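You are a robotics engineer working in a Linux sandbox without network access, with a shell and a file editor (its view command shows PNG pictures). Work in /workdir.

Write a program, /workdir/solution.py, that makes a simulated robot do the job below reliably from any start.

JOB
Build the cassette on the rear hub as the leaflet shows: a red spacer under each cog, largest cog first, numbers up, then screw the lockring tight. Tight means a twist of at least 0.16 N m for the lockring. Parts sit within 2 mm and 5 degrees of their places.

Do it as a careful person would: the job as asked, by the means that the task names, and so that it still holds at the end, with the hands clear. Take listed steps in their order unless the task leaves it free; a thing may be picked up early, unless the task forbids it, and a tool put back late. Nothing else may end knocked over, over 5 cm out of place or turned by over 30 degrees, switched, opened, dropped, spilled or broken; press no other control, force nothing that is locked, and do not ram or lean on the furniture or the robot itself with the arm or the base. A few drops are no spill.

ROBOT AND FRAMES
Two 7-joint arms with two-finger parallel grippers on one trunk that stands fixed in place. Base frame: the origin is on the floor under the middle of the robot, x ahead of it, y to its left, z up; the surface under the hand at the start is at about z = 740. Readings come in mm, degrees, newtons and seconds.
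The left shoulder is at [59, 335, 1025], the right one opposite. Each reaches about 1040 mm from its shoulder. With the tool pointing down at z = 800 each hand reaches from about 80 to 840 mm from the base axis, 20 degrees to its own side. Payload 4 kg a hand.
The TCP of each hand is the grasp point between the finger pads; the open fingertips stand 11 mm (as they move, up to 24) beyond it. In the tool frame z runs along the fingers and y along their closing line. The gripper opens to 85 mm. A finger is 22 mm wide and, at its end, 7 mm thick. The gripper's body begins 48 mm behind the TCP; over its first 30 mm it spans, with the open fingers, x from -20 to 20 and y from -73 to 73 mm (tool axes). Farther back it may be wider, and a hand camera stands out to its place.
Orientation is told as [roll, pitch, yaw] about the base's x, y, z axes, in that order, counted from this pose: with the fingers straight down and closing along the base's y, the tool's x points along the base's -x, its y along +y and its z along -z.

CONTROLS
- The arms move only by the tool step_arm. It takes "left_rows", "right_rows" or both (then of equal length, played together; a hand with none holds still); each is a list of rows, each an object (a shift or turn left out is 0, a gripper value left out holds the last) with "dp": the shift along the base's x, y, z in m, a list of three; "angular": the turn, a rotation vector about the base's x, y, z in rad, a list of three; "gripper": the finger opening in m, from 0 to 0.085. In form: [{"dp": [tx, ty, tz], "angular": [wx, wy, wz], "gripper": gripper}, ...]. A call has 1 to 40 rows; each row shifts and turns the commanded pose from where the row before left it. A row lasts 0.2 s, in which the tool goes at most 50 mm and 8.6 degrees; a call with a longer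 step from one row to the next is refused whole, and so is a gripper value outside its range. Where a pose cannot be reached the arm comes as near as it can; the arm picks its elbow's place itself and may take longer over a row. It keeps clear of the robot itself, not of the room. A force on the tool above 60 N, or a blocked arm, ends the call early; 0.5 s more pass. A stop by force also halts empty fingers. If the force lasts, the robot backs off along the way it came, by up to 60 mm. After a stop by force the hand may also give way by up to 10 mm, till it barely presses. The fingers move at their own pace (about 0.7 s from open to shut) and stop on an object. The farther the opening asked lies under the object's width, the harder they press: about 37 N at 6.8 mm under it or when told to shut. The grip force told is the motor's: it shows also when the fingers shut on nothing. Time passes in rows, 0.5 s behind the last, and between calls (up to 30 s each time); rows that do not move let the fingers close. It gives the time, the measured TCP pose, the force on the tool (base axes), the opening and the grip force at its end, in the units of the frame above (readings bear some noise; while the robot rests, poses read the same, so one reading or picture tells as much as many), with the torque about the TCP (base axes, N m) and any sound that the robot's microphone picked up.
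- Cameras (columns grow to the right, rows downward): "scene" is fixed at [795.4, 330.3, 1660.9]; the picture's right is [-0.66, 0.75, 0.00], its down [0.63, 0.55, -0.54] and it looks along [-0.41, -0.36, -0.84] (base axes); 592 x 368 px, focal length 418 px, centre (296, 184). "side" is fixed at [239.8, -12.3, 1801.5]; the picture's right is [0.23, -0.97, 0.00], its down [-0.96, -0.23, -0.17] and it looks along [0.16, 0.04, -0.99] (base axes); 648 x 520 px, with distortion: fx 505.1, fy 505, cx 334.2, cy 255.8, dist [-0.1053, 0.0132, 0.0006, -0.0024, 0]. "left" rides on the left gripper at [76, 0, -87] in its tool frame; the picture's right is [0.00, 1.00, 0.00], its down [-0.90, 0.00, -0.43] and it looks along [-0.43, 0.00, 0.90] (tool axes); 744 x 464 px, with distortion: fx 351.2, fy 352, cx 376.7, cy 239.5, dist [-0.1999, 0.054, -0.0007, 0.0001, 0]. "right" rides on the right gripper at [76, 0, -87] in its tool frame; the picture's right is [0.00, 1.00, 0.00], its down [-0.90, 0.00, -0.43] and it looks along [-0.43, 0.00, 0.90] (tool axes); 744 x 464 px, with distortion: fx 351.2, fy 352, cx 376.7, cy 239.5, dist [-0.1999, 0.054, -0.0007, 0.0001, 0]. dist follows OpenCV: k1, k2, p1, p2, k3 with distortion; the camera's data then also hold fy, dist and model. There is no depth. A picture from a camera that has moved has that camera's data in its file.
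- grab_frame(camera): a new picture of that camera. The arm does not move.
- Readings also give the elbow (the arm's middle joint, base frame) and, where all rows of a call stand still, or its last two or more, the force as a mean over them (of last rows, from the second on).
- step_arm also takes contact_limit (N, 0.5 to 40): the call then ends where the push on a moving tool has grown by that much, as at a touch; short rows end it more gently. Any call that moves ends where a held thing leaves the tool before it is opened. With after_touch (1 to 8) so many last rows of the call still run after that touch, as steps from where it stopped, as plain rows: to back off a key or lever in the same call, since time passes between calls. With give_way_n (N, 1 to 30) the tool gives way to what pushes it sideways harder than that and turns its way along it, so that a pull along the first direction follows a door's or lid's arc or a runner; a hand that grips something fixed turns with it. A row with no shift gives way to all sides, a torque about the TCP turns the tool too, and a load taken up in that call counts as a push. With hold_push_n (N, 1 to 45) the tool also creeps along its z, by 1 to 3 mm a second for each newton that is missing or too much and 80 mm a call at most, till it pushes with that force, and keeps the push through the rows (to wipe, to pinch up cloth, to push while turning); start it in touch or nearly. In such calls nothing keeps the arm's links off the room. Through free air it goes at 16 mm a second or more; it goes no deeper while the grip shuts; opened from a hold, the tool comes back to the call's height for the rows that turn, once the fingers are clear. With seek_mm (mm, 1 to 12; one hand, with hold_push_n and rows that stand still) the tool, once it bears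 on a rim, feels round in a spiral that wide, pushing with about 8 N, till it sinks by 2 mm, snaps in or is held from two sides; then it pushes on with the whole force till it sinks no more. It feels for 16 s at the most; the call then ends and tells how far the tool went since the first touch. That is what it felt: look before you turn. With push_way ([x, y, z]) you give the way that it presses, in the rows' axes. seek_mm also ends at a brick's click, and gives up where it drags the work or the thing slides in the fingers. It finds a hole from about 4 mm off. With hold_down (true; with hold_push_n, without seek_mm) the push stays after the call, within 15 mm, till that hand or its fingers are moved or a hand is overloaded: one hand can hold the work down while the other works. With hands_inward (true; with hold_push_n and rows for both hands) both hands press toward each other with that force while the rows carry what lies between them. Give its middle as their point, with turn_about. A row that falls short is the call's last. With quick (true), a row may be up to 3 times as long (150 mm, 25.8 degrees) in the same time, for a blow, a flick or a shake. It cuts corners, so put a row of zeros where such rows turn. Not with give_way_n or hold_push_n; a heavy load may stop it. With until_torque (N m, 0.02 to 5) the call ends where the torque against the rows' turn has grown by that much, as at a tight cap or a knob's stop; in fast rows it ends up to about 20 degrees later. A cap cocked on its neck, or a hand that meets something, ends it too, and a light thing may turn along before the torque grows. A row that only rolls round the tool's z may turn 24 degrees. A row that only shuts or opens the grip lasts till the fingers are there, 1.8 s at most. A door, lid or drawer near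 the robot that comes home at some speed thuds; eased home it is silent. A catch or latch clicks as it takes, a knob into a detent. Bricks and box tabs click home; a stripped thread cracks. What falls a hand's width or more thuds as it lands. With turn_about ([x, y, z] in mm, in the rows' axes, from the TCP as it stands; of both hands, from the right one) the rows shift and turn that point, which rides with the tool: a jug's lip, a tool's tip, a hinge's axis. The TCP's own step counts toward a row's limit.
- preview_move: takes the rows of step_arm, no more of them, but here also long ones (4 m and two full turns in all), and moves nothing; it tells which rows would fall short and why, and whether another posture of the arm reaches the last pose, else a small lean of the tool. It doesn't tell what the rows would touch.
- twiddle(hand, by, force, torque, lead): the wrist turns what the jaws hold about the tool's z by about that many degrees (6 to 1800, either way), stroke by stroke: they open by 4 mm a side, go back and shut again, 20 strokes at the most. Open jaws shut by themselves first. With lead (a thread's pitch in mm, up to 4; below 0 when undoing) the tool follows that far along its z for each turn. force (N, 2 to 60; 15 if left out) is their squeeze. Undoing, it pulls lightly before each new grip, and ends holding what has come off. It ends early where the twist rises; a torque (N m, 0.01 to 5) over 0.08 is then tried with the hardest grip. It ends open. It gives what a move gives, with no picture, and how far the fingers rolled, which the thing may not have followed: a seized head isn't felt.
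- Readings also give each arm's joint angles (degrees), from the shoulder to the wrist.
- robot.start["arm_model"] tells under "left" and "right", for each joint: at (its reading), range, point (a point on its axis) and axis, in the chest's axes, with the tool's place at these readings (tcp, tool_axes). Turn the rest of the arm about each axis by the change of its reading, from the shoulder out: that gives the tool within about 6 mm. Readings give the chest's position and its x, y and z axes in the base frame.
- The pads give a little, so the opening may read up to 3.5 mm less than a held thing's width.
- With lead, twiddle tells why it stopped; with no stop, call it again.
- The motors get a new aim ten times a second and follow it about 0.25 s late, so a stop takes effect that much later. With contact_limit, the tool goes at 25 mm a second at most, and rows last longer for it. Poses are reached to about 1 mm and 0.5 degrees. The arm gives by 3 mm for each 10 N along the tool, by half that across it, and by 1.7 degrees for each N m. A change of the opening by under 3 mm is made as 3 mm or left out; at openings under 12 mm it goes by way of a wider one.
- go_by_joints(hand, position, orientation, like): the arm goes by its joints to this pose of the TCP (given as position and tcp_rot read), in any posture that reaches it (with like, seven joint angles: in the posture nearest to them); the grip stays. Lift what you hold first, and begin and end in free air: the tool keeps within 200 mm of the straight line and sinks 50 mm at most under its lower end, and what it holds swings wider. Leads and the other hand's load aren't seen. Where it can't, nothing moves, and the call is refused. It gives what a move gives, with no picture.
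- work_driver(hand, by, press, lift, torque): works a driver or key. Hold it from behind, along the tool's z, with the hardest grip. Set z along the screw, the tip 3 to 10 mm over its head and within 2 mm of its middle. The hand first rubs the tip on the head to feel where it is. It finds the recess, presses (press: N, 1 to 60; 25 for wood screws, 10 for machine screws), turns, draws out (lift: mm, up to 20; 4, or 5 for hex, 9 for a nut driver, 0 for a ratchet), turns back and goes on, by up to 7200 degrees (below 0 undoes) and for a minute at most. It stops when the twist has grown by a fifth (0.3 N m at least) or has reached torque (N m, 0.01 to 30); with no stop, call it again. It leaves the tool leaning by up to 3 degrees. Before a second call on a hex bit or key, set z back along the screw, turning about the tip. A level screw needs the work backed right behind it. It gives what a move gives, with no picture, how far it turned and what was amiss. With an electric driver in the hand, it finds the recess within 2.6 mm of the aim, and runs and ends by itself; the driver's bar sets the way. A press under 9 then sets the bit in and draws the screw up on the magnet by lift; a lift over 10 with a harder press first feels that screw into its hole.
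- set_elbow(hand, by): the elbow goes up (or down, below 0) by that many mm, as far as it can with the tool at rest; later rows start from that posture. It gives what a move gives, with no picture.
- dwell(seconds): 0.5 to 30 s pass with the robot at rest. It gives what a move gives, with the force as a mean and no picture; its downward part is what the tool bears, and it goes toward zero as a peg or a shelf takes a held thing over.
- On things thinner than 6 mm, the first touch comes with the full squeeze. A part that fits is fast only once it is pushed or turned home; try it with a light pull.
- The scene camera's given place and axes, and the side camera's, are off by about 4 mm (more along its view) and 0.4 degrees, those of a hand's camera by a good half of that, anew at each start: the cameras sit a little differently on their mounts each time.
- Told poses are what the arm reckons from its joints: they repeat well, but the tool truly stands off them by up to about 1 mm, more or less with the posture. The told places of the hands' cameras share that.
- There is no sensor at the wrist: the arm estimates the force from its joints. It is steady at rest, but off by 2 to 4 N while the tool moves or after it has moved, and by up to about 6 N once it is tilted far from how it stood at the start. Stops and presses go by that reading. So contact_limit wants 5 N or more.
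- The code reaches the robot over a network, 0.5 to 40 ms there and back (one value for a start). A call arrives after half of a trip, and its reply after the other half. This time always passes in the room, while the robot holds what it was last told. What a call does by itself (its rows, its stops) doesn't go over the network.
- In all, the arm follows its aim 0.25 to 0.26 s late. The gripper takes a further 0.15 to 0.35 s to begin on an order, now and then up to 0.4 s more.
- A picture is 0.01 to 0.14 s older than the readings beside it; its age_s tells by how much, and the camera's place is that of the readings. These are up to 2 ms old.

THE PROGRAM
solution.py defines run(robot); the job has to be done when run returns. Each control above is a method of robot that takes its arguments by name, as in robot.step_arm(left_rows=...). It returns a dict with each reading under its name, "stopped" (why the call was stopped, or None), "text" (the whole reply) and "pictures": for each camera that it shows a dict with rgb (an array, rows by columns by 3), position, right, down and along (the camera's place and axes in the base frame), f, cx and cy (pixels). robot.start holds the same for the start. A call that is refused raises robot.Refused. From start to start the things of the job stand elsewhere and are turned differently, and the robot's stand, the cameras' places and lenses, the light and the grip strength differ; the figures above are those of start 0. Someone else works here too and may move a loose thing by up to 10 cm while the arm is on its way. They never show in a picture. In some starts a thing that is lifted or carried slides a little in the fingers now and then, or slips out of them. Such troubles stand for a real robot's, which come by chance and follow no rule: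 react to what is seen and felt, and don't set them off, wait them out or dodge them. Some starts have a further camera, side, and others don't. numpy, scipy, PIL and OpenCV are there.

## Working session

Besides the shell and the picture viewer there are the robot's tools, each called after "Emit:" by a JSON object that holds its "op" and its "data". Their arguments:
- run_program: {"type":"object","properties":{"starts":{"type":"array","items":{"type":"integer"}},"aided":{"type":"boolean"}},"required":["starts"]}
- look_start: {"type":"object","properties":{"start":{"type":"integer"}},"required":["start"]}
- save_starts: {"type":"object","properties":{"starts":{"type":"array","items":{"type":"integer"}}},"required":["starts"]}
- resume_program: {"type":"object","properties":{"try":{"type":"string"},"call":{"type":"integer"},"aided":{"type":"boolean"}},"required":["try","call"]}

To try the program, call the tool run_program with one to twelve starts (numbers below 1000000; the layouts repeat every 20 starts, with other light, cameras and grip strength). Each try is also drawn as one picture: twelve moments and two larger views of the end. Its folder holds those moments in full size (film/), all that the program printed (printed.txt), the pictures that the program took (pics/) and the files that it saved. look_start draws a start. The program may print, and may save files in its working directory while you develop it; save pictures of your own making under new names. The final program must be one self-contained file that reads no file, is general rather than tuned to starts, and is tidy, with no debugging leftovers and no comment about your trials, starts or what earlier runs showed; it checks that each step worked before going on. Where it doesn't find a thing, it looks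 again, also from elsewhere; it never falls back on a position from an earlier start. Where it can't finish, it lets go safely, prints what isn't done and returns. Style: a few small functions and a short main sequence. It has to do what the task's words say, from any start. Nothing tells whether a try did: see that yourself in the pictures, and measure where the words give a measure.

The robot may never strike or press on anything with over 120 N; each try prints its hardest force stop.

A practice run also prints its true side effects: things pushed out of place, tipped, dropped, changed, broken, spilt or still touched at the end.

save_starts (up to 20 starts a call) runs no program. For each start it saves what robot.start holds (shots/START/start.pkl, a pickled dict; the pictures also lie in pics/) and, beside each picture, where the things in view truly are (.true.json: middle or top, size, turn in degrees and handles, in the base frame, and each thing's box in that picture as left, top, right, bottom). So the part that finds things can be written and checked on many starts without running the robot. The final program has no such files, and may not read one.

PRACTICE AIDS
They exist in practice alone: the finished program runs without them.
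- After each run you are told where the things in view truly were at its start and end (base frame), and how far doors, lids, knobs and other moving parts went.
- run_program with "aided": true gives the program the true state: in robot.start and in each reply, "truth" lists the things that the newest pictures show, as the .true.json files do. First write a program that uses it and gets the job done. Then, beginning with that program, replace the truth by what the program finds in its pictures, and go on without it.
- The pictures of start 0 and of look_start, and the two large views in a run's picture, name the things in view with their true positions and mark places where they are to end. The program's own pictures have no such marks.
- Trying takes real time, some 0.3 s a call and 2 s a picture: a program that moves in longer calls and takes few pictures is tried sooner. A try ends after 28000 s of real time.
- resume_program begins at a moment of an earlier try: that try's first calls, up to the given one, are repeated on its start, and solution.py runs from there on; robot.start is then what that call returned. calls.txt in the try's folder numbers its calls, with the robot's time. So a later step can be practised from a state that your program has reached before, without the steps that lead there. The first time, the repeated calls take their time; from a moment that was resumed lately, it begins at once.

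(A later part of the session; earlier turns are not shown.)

View /workdir/v/m1.png

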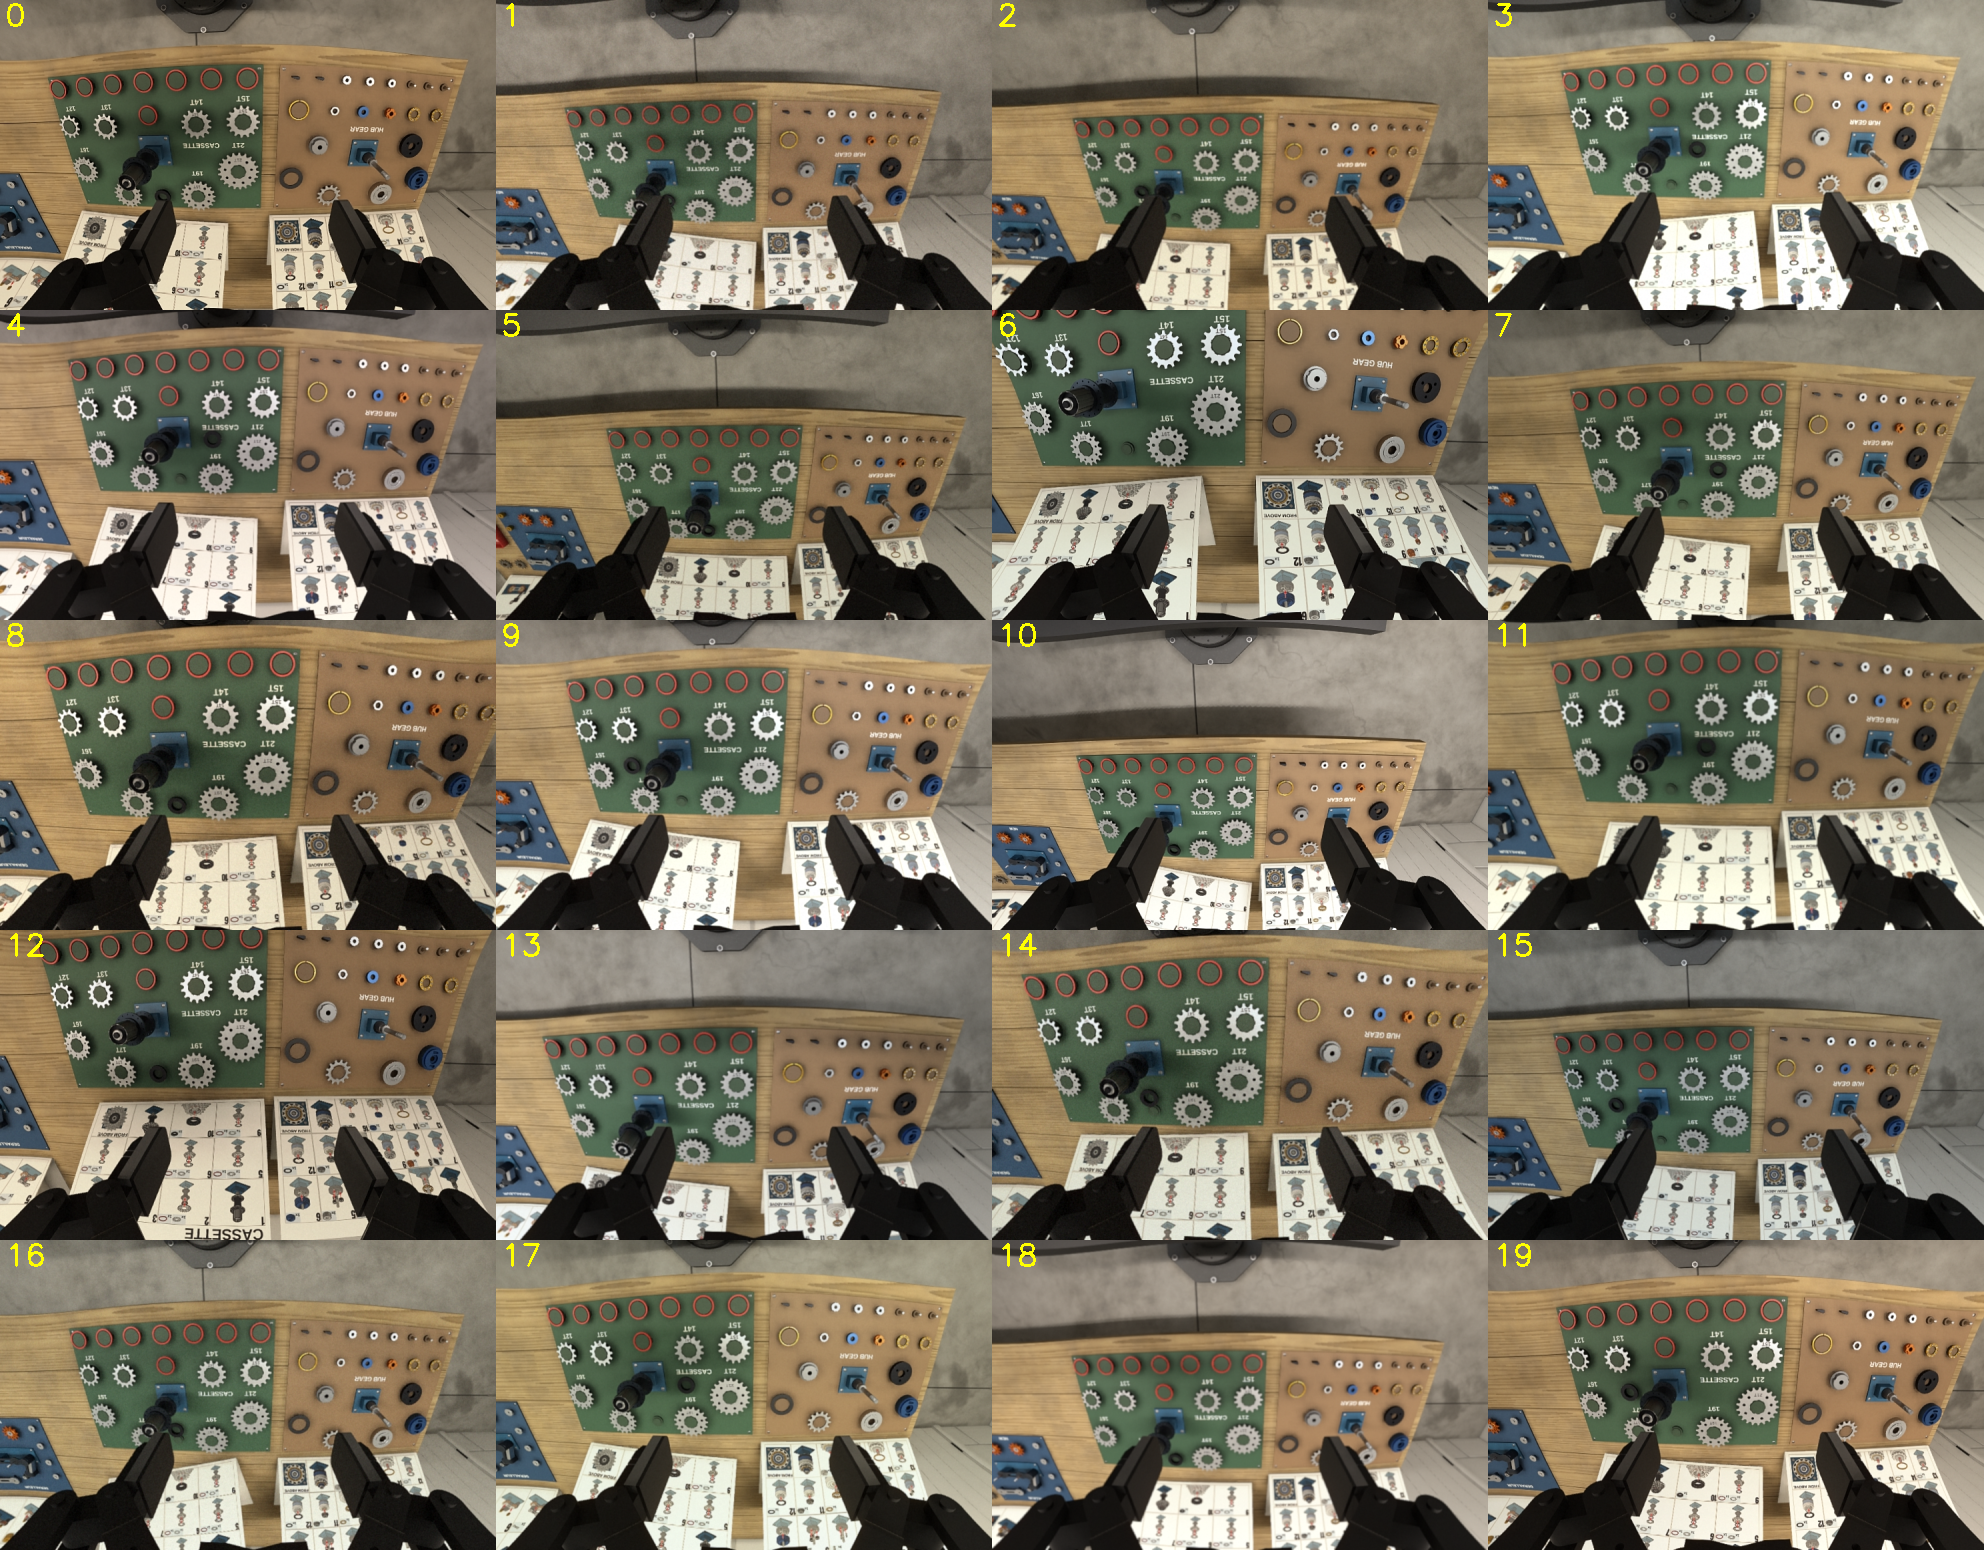

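```bash
cd /workdir; cat > common.py <<'EOF'
import numpy as np, cv2, pickle, time
from scipy.spatial.transform import Rotation as Rot
R0=np.diag([-1.,1.,-1.])
def rot_of(rpy): return Rot.from_euler('xyz',rpy,degrees=True).as_matrix()@R0
def rpy_of(R): return Rot.from_matrix(R@R0).as_euler('xyz',degrees=True)
class Arm:
    def __init__(s,robot,side):
        s.robot=robot; s.side=side; s.last=robot.start
        s.p=np.array(robot.start[side+'_position'],float); s.R=rot_of(robot.start[side+'_tcp_rot'])
    def pos(s): return np.array(s.last[s.side+'_position'],float)
    def rot(s): return rot_of(s.last[s.side+'_tcp_rot'])
    def call(s,rows,**kw):
        r=s.robot.step_arm(**{s.side+'_rows':rows},**kw); s.last=r
        return r
    def go(s,p=None,rpy=None,grip=None,step=40,astep=8,show=True,**kw):
        p0=s.pos(); Ra=s.rot()
        p=p0 if p is None else np.array(p,float)
        R=Ra if rpy is None else rot_of(rpy)
        w=Rot.from_matrix(R@Ra.T).as_rotvec(); d=p-p0
        n=int(max(1,np.ceil(np.linalg.norm(d)/step),np.ceil(np.degrees(np.linalg.norm(w))/astep)))
        row={'dp':(d/n/1000).tolist(),'angular':(w/n).tolist()}
        if grip is not None: row['gripper']=grip/1000
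        while n>0:
            r=s.call([row]*min(n,40),**kw); n-=40
            if r['stopped']: break
        if show: s.show('go')
        return r
    def show(s,tag=''):
        r=s.last; k=s.side
        print(tag,k,'t',r['clock'],'p',r[k+'_position'],'rot',r[k+'_tcp_rot'],'F',r[k+'_contact_force'],'T',r[k+'_ft_torque'],'gap',r[k+'_finger_gap'],r[k+'_grip_force'],'stop',r['stopped'],flush=True)
    def snap(s,name,cam=None):
        cam=cam or s.side
        r=s.robot.grab_frame(camera=cam)
        p=dict(r['pictures'][cam]); p['tcp']=s.pos(); p['R']=s.rot(); p['gap']=s.last[s.side+'_finger_gap']
        pickle.dump(p,open(name+'.pkl','wb')); cv2.imwrite(name+'.png',p['rgb'][:,:,::-1])
        return p
EOF
cat > mk.sh <<'EOF'
#!/bin/bash
cat common.py "$1" > solution.py
EOF
chmod +x mk.sh
cat > e1.py <<'EOF'
def run(robot):
    L=Arm(robot,'left'); Rr=Arm(robot,'right')
    r=Rr.go([380,-330,1100],[0,0,0])
    print(r['text']); print(r.keys(), r.get('pictures',{}).keys())
    L.go([560,0,1000],[0,0,0]); L.snap('a_top')
    L.go([540,0,930],[0,0,0]); L.snap('a_hub')
    L.go([590,186,830],[0,0,0]); L.snap('a_21')
    L.go([470,198,810],[0,0,0]); L.snap('a_15')
    L.go([384,138,800],[0,0,0]); L.snap('a_sp')
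    L.go([400,100,1000],[0,0,0])
    L.go([680,0,950],[0,-30,0]); L.snap('a_leaf')
    L.go([700,70,900],[0,-30,0]); L.snap('a_leaf2')
    L.go([700,-70,900],[0,-30,0]); L.snap('a_leaf3')
    L.go([660,0,950],[0,0,0]); 
    L.go([670,0,830],[0,0,0]); L.snap('a_lock')
    L.go([660,0,950],[0,0,0]); 
    L.go([440,0,950],[0,-30,0]); L.snap('a_side0')
    L.go([460,0,860],[0,-40,0]); L.snap('a_side1')
    L.go([400,0,1000],[0,0,0])
EOF
./mk.sh e1.py
python3 - <<'EOF'
import pickle,cv2,numpy as np
d=pickle.load(open('shots/0/start.pkl','rb'))
im=d['pictures']['side']['rgb'][:,:,::-1]
cv2.imwrite('v/a.png',cv2.resize(im[0:320,220:560],None,fx=4,fy=4,interpolation=cv2.INTER_CUBIC))
def ray(p,u,v):
    K=np.array([[p['f'],0,p['cx']],[0,p.get('fy',p['f']),p['cy']],[0,0,1]])
    x=cv2.undistortPoints(np.array([[[u,v]]],float),K,np.array(p.get('dist',np.zeros(5))))[0,0]
    d=x[0]*p['right']+x[1]*p['down']+p['along']; return p['position'],d/np.linalg.norm(d)
A=np.zeros((3,3));b=np.zeros(3)
for c,u,v in [('left',190,276),('right',558,272),('side',363,189),('scene',267,217)]:
    o,dd=ray(d['pictures'][c],u,v); M=np.eye(3)-np.outer(dd,dd); A+=M;b+=M@o
print(np.linalg.solve(A,b))
EOF
```

```text
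[525.59339122   3.85704321 892.21690421]
```

View /workdir/v/a.png

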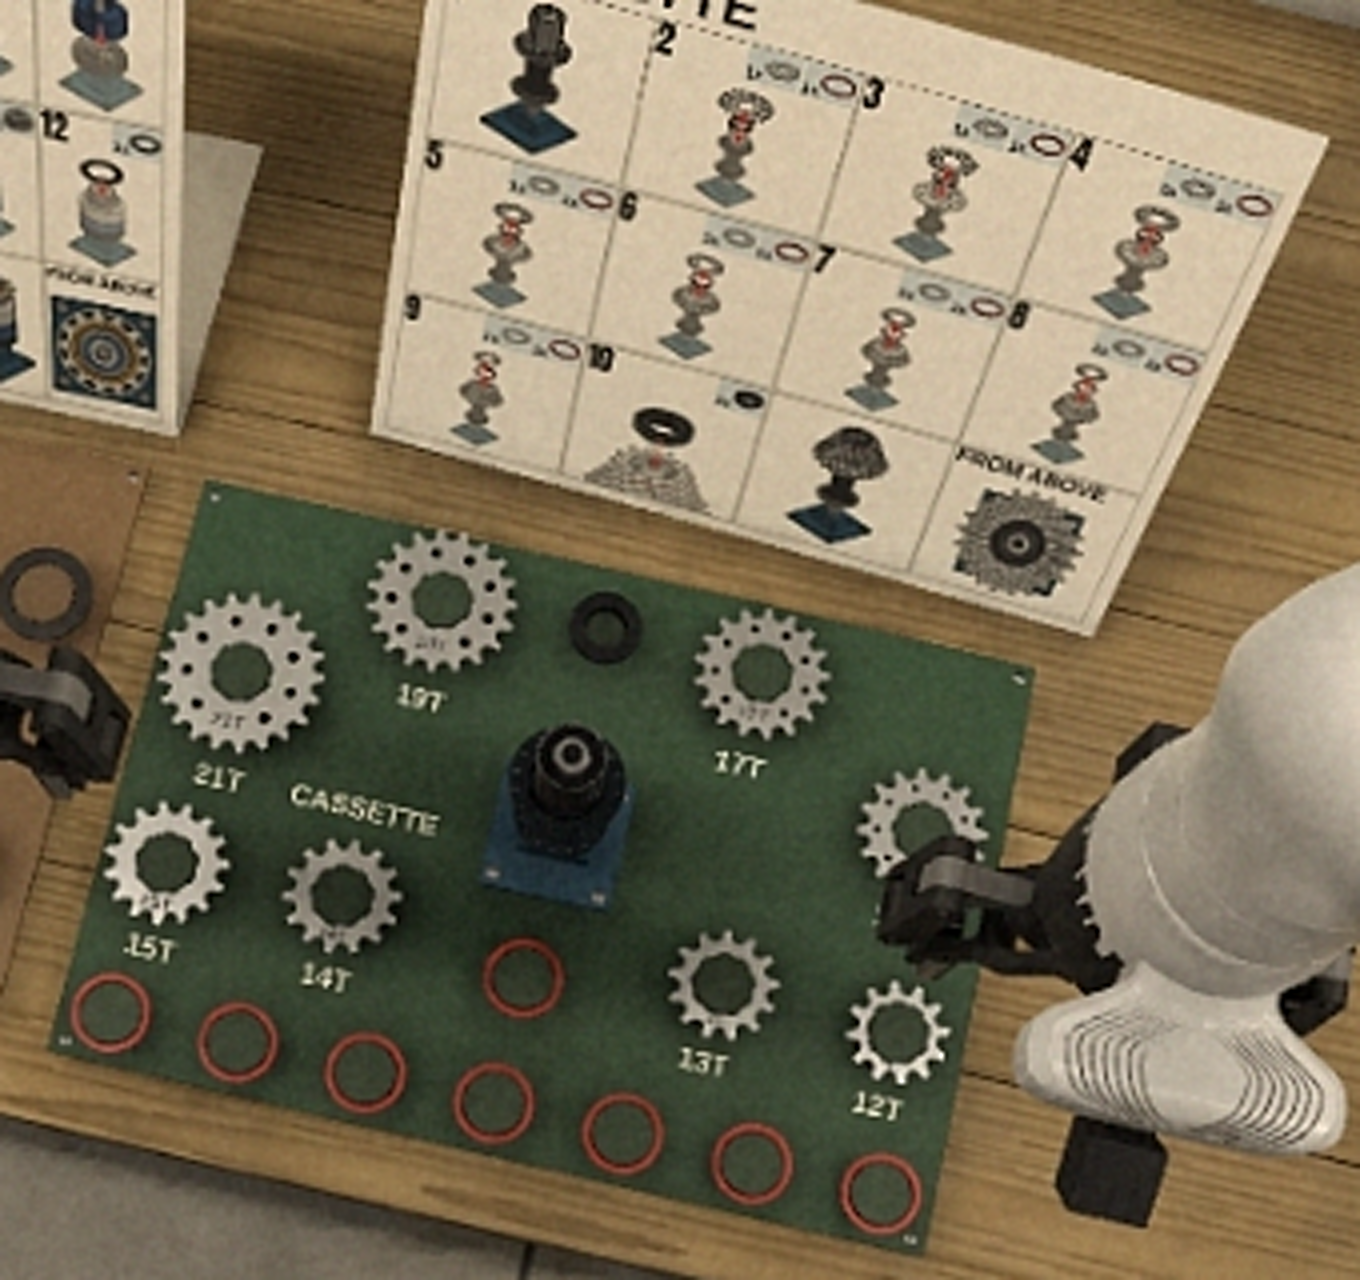

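```bash
cd /workdir; cat > e1.py <<'EOF'
def run(robot):
    L=Arm(robot,'left'); Rr=Arm(robot,'right')
    r=Rr.go([380,-330,1100],[0,0,0])
    print(r['text']); print(r.keys(), r.get('pictures',{}).keys())
    L.go([560,0,1000],[0,0,0]); L.snap('a_top')
    L.go([524,0,925],[0,0,0]); L.snap('a_hub')
    L.go([570,0,925],[0,0,0]); L.snap('a_hub2')
    L.go([524,0,925],[0,0,90]); L.snap('a_hub3')
    L.go([570,186,925],[0,0,0])
    L.go([570,186,790],[0,0,0]); L.snap('a_21')
    L.go([470,198,790],[0,0,0]); L.snap('a_15')
    L.go([384,138,780],[0,0,0]); L.snap('a_sp')
    L.go([400,100,1000],[0,0,0])
    L.go([640,0,960],[0,-40,0]); L.snap('a_leaf')
    L.go([660,70,930],[0,-40,0]); L.snap('a_leaf2')
    L.go([660,-70,930],[0,-40,0]); L.snap('a_leaf3')
    L.go([640,0,950],[0,0,0]); 
    L.go([650,0,930],[0,0,0]); L.snap('a_lock')
    L.go([440,0,950],[0,-30,0]); L.snap('a_side0')
    L.go([470,0,870],[0,-50,0]); L.snap('a_side1')
    L.go([400,0,1000],[0,0,0])
    L.go([400,200,1000],[0,0,0])
    L.go([480,190,790],[0,-40,0]); L.snap('a_21side')
    L.go([400,200,1000],[0,0,0])
EOF
./mk.sh e1.py
```

```text
(no output)
```

Emit:
{"op": "run_program", "data": {"starts": [0], "aided": true}}

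```text
start 0: the program ran to its end; ended at 41 s after 35 calls; force stops 0; side effects: none; picture: runs/002_start0/film.png
truly, at the start (base frame, mm): cassette spacer middle [374.0, 207.0, 755.0], turned -90.0 degrees; twenty-one-tooth cog middle [570.0, 186.0, 761.0], turned -90.0 degrees; cassette spacer middle [374.0, 138.0, 755.0], turned -90.0 degrees; nineteen-tooth cog middle [635.0, 90.0, 761.0], turned -90.0 degrees; cassette spacer middle [374.0, 69.0, 755.0], turned -90.0 degrees; seventeen-tooth cog middle [635.0, -88.0, 761.0], turned -90.0 degrees; cassette spacer middle [374.0, 0.0, 755.0], turned -90.0 degrees; sixteen-tooth cog middle [568.0, -190.0, 761.0], turned -90.0 degrees; cassette spacer middle [374.0, -69.0, 755.0], turned -90.0 degrees; fifteen-tooth cog middle [458.0, 198.0, 761.0], turned -90.0 degrees; cassette spacer middle [374.0, -138.0, 755.0], turned -90.0 degrees; fourteen-tooth cog middle [462.0, 103.0, 761.0], turned -90.0 degrees; cassette spacer middle [374.0, -207.0, 755.0], turned -90.0 degrees; thirteen-tooth cog middle [462.0, -103.0, 761.0], turned -90.0 degrees; cassette spacer middle [442.0, 0.0, 755.0], turned -90.0 degrees; twelve-tooth cog middle [458.0, -198.0, 761.0], turned -90.0 degrees
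truly, at the end (base frame, mm): cassette spacer middle [374.0, 207.0, 755.0], turned -90.0 degrees; twenty-one-tooth cog middle [570.0, 186.0, 761.0], turned -90.0 degrees; cassette spacer middle [374.0, 138.0, 755.0], turned -90.0 degrees; nineteen-tooth cog middle [635.0, 90.0, 761.0], turned -90.0 degrees; cassette spacer middle [374.0, 69.0, 755.0], turned -90.0 degrees; seventeen-tooth cog middle [635.0, -88.0, 761.0], turned -90.0 degrees; cassette spacer middle [374.0, 0.0, 755.0], turned -90.0 degrees; sixteen-tooth cog middle [568.0, -190.0, 761.0], turned -90.0 degrees; cassette spacer middle [374.0, -69.0, 755.0], turned -90.0 degrees; fifteen-tooth cog middle [458.0, 198.0, 761.0], turned -90.0 degrees; cassette spacer middle [374.0, -138.0, 755.0], turned -90.0 degrees; fourteen-tooth cog middle [462.0, 103.0, 761.0], turned -90.0 degrees; cassette spacer middle [374.0, -207.0, 755.0], turned -90.0 degrees; thirteen-tooth cog middle [462.0, -103.0, 761.0], turned -90.0 degrees; cassette spacer middle [442.0, 0.0, 755.0], turned -90.0 degrees; twelve-tooth cog middle [458.0, -198.0, 761.0], turned -90.0 degrees
60.1, -0.2, 999.1] rot [0.1, 0.1, 0.1] F [-2.7, -1.1, -1.2] T [0.27, -0.35, -0.05] gap 85.2 0.1 stop None
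go left t 5.0 p [524.4, 0.1, 926.0] rot [0.1, 0.0, 0.2] F [-1.5, 0.7, -0.2] T [0.06, -0.18, -0.06] gap 85.2 0.0 stop None
go left t 6.0 p [569.8, -0.2, 924.2] rot [0.0, 0.1, -0.5] F [-1.9, 0.2, -0.4] T [0.07, -0.27, -0.17] gap 85.2 0.1 stop None
go left t 9.0 p [524.0, -0.3, 926.3] rot [-0.2, -0.3, 90.2] F [-0.5, -0.5, 0.0] T [-0.02, 0.04, -0.05] gap 85.2 0.0 stop None
go left t 12.0 p [569.8, 185.5, 925.1] rot [0.0, 0.0, -0.2] F [-1.9, -2.2, -0.1] T [0.36, -0.44, -0.05] gap 85.2 0.0 stop None
go left t 13.3 p [570.2, 185.9, 789.7] rot [0.0, 0.1, 0.0] F [-1.1, 0.7, 1.2] T [-0.16, -0.19, 0.09] gap 85.2 0.0 stop None
go left t 14.5 p [469.7, 199.1, 789.9] rot [0.0, -0.2, 0.0] F [-1.4, 0.7, -0.6] T [0.19, -0.14, -0.27] gap 85.2 0.0 stop None
go left t 15.7 p [384.3, 137.2, 780.7] rot [0.1, -0.2, 0.1] F [-2.2, -0.1, -0.5] T [0.14, -0.16, 0.06] gap 85.2 0.0 stop None
go left t 17.5 p [399.6, 99.9, 998.9] rot [-0.1, 0.4, 0.0] F [-0.8, -1.2, -0.3] T [0.36, -0.27, -0.24] gap 85.2 0.1 stop None
go left t 19.4 p [639.8, -0.7, 959.9] rot [-0.1, -39.6, 0.0] F [-1.4, 0.0, 0.0] T [-0.04, -0.11, -0.05] gap 85.2 0.0 stop None
go left t 20.4 p [659.9, 70.3, 930.6] rot [-0.1, -40.6, -0.1] F [-1.9, -1.3, -0.6] T [0.35, -0.21, -0.08] gap 85.2 0.0 stop None
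go left t 21.8 p [660.7, -69.9, 929.0] rot [0.1, -39.6, 0.5] F [-2.1, -1.5, -2.0] T [0.37, -0.35, 0.04] gap 85.2 0.1 stop None
go left t 23.5 p [639.3, 0.2, 949.8] rot [-0.3, -0.1, -0.4] F [-2.6, -1.5, -0.2] T [0.43, -0.42, -0.08] gap 85.2 0.0 stop None
go left t 24.4 p [650.4, -0.1, 930.6] rot [0.1, 0.1, 0.1] F [-3.5, -0.8, -0.7] T [0.14, -0.55, -0.07] gap 85.2 0.1 stop None
go left t 27.2 p [440.2, 0.1, 948.8] rot [0.0, -30.2, 0.2] F [-1.5, 0.9, -0.5] T [-0.12, -0.1, -0.31] gap 85.2 0.2 stop None
go left t 29.7 p [469.8, 0.4, 870.6] rot [0.3, -49.9, -0.6] F [-1.3, 0.1, -2.1] T [0.04, -0.28, -0.1] gap 85.2 0.0 stop None
go left t 32.1 p [399.6, -0.6, 1000.9] rot [-0.4, -0.4, 0.0] F [-0.8, 0.9, -1.1] T [-0.05, -0.06, -0.05] gap 85.2 0.0 stop None
go left t 33.9 p [399.6, 199.8, 1000.2] rot [0.1, 0.1, -0.1] F [-1.8, -1.7, -1.5] T [0.35, -0.45, -0.18] gap 85.2 0.1 stop None
go left t 37.3 p [481.0, 189.9, 789.3] rot [-0.3, -39.7, 0.7] F [-1.0, -0.4, -2.0] T [0.04, -0.28, 0.17] gap 85.2 0.1 stop None
go left t 41.4 p [400.3, 200.7, 999.6] rot [0.2, 0.0, -0.3] F [-2.8, -1.0, 0.0] T [0.3, -0.41, 0.02] gap 85.2 0.0 stop None
```

```bash
cd /workdir; ls runs/002_start0 runs/002_start0/pics | head -150; head -c 2500 runs/002_start0/printed.txt; cat runs/002_start0/calls.txt | head -10
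```

```text
runs/002_start0:
a_15.pkl
a_15.png
a_21.pkl
a_21.png
a_21side.pkl
a_21side.png
a_hub.pkl
a_hub.png
a_hub2.pkl
a_hub2.png
a_hub3.pkl
a_hub3.png
a_leaf.pkl
a_leaf.png
a_leaf2.pkl
a_leaf2.png
a_leaf3.pkl
a_leaf3.png
a_lock.pkl
a_lock.png
a_side0.pkl
a_side0.png
a_side1.pkl
a_side1.png
a_sp.pkl
a_sp.png
a_top.pkl
a_top.png
calls.txt
film
film.png
pics
printed.txt
solution.py

runs/002_start0/pics:
000_left.json
000_left.png
000_right.json
000_right.png
000_scene.json
000_scene.png
000_side.json
000_side.png
003_left.json
003_left.png
005_left.json
005_left.png
008_left.json
008_left.png
010_left.json
010_left.png
014_left.json
014_left.png
016_left.json
016_left.png
018_left.json
018_left.png
022_left.json
022_left.png
024_left.json
024_left.png
026_left.json
026_left.png
030_left.json
030_left.png
032_left.json
032_left.png
035_left.json
035_left.png
040_left.json
040_left.png
go right t 1.5 p [379.8, -330.1, 1100.0] rot [0.1, -0.1, 0.1] F [0.5, 2.5, -3.0] T [-0.37, 0.03, 0.11] gap 85.2 0.1 stop None
clock: 1.5
left_position: [406.7, 214.3, 1125.4]
left_tcp_rot: [0.0, 0.1, 0.1]
left_contact_force: [0.4, 2.1, -0.6]
left_ft_torque: [-0.32, -0.05, -0.02]
left_finger_gap: 85.2
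left_grip_force: 0.1
left_joint angles: [-11.8, 9.6, -36.4, 83.3, 5.6, 89.0, 155.5]
left_elbow: [124.0, 349.9, 1440.2]
right_position: [379.8, -330.1, 1100.0]
right_tcp_rot: [0.1, -0.1, 0.1]
right_contact_force: [0.5, 2.5, -3.0]
right_ft_torque: [-0.37, 0.03, 0.11]
right_finger_gap: 85.2
right_grip_force: 0.1
right_joint angles: [-58.9, 4.9, -62.7, 94.2, 4.3, 83.4, 175.8]
right_elbow: [67.9, -360.1, 1444.8]
right joints allow a turn about the tool's z of: [350.0, -60.0]
chest position: [0.0, 0.1, 1024.9]
chest axes: [[1.0, 0.0, 0.0], [0.0, 1.0, -0.0001], [0.0, 0.0001, 1.0]]
dict_keys(['stopped', 'text', 'clock', 'left_position', 'left_tcp_rot', 'left_contact_force', 'left_ft_torque', 'left_finger_gap', 'left_grip_force', 'left_joint angles', 'left_elbow', 'right_position', 'right_tcp_rot', 'right_contact_force', 'right_ft_torque', 'right_finger_gap', 'right_grip_force', 'right_joint angles', 'right_elbow', "right joints allow a turn about the tool's z of", 'chest position', 'chest axes', 'truth', 'pictures']) dict_keys([])
go left t 3.8 p [560.1, -0.2, 999.1] rot [0.1, 0.1, 0.1] F [-2.7, -1.1, -1.2] T [0.27, -0.35, -0.05] gap 85.2 0.1 stop None
go left t 5.0 p [524.4, 0.1, 926.0] rot [0.1, 0.0, 0.2] F [-1.5, 0.7, -0.2] T [0.06, -0.18, -0.06] gap 85.2 0.0 stop None
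go left t 6.0 p [569.8, -0.2, 924.2] rot [0.0, 0.1, -0.5] F [-1.9, 0.2, -0.4] T [0.07, -0.27, -0.17] gap 85.2 0.1 stop None
go left t 9.0 p [524.0, -0.3, 926.3] rot [-0.2, -0.3, 90.2] F [-0.5, -0.5, 0.0] T [-0.02, 0.04, -0.05] gap 85.2 0.0 stop None
go left t 12.0 p [569.8, 185.5, 925.1] rot [0.0, 0.0, -0.2] F [-1.9, -2.2, -0.1] T [0.36, -0.44, -0.05] gap 85.2 0.0 stop None
go left t 13.3 p [570.2, 185.9, 789.7] rot [0.0, 0.1, 0.0] F [-1.1, 0.7, 1.2] T [-0.16, -0.19, 0.09] gap 85.2 0.0 stop None
go left t 14.5 p [469.7, 199.1, 789.9] rot [0.0, -0.2, 0.0] F [-1.4, 0.7, -0.6] T [0.19, -0.14, -0.27] gap 85.2 0.0 stop None
go left t 15.7 p [384.3, 137.2, 780.7] rot [0.1, -0.2, 0.1] F [-2.2, -0.1, -0.5] T [0.14, -0.16, 0.06] gap 85.2 0.0 stop None
go left t 17.5 p [399.6, 99.9, 998.9] rot [-0.1, 0.4, 0.0] F [-0.8, -1.2, -0.3] T [0.36, -0.27, -0.24] gap 85.2 0.1 stop None
go left t 19.4 p [639.8, -0.7, 9591 1.5 s step_arm
2 3.8 s step_arm
3 3.8 s grab_frame
4 5.0 s step_arm
5 5.0 s grab_frame
6 6.0 s step_arm
7 6.0 s grab_frame
8 9.0 s step_arm
9 9.0 s grab_frame
10 12.0 s step_arm
```

```bash
cd /workdir; cat > mont.py <<'EOF'
import sys,cv2,numpy as np
# usage: mont.py out cols scale files...   (file may be name@x0,y0,x1,y1)
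out,cols,sc=sys.argv[1],int(sys.argv[2]),float(sys.argv[3]); g=1.0
fs=sys.argv[4:]
if fs[0].startswith('g='): g=float(fs[0][2:]); fs=fs[1:]
ims=[]
for f in fs:
    box=None
    if '@' in f: f,b=f.split('@'); box=list(map(int,b.split(',')))
    im=cv2.imread(f)
    if box: im=im[box[1]:box[3],box[0]:box[2]]
    im=(255*(im/255.)**g).astype(np.uint8)
    im=cv2.resize(im,None,fx=sc,fy=sc,interpolation=cv2.INTER_CUBIC if sc>1 else cv2.INTER_AREA)
    cv2.putText(im,f.split('/')[-1][:-4],(3,14),0,.5,(0,255,255),1); ims.append(im)
h=max(i.shape[0] for i in ims); w=max(i.shape[1] for i in ims)
rows=-(-len(ims)//cols); M=np.zeros((rows*h,cols*w,3),np.uint8)
for k,i in enumerate(ims): M[k//cols*h:k//cols*h+i.shape[0],k%cols*w:k%cols*w+i.shape[1]]=i
cv2.imwrite(out,M)
EOF
R=runs/002_start0; python3 mont.py v/a.png 2 1.3 g=0.7 $R/a_{top,hub,hub2,hub3,side0,side1}.png; python3 mont.py v/b.png 2 1.3 g=0.8 $R/a_{21,15,sp,lock,21side,leaf}.png
```

```text
(no output)
```

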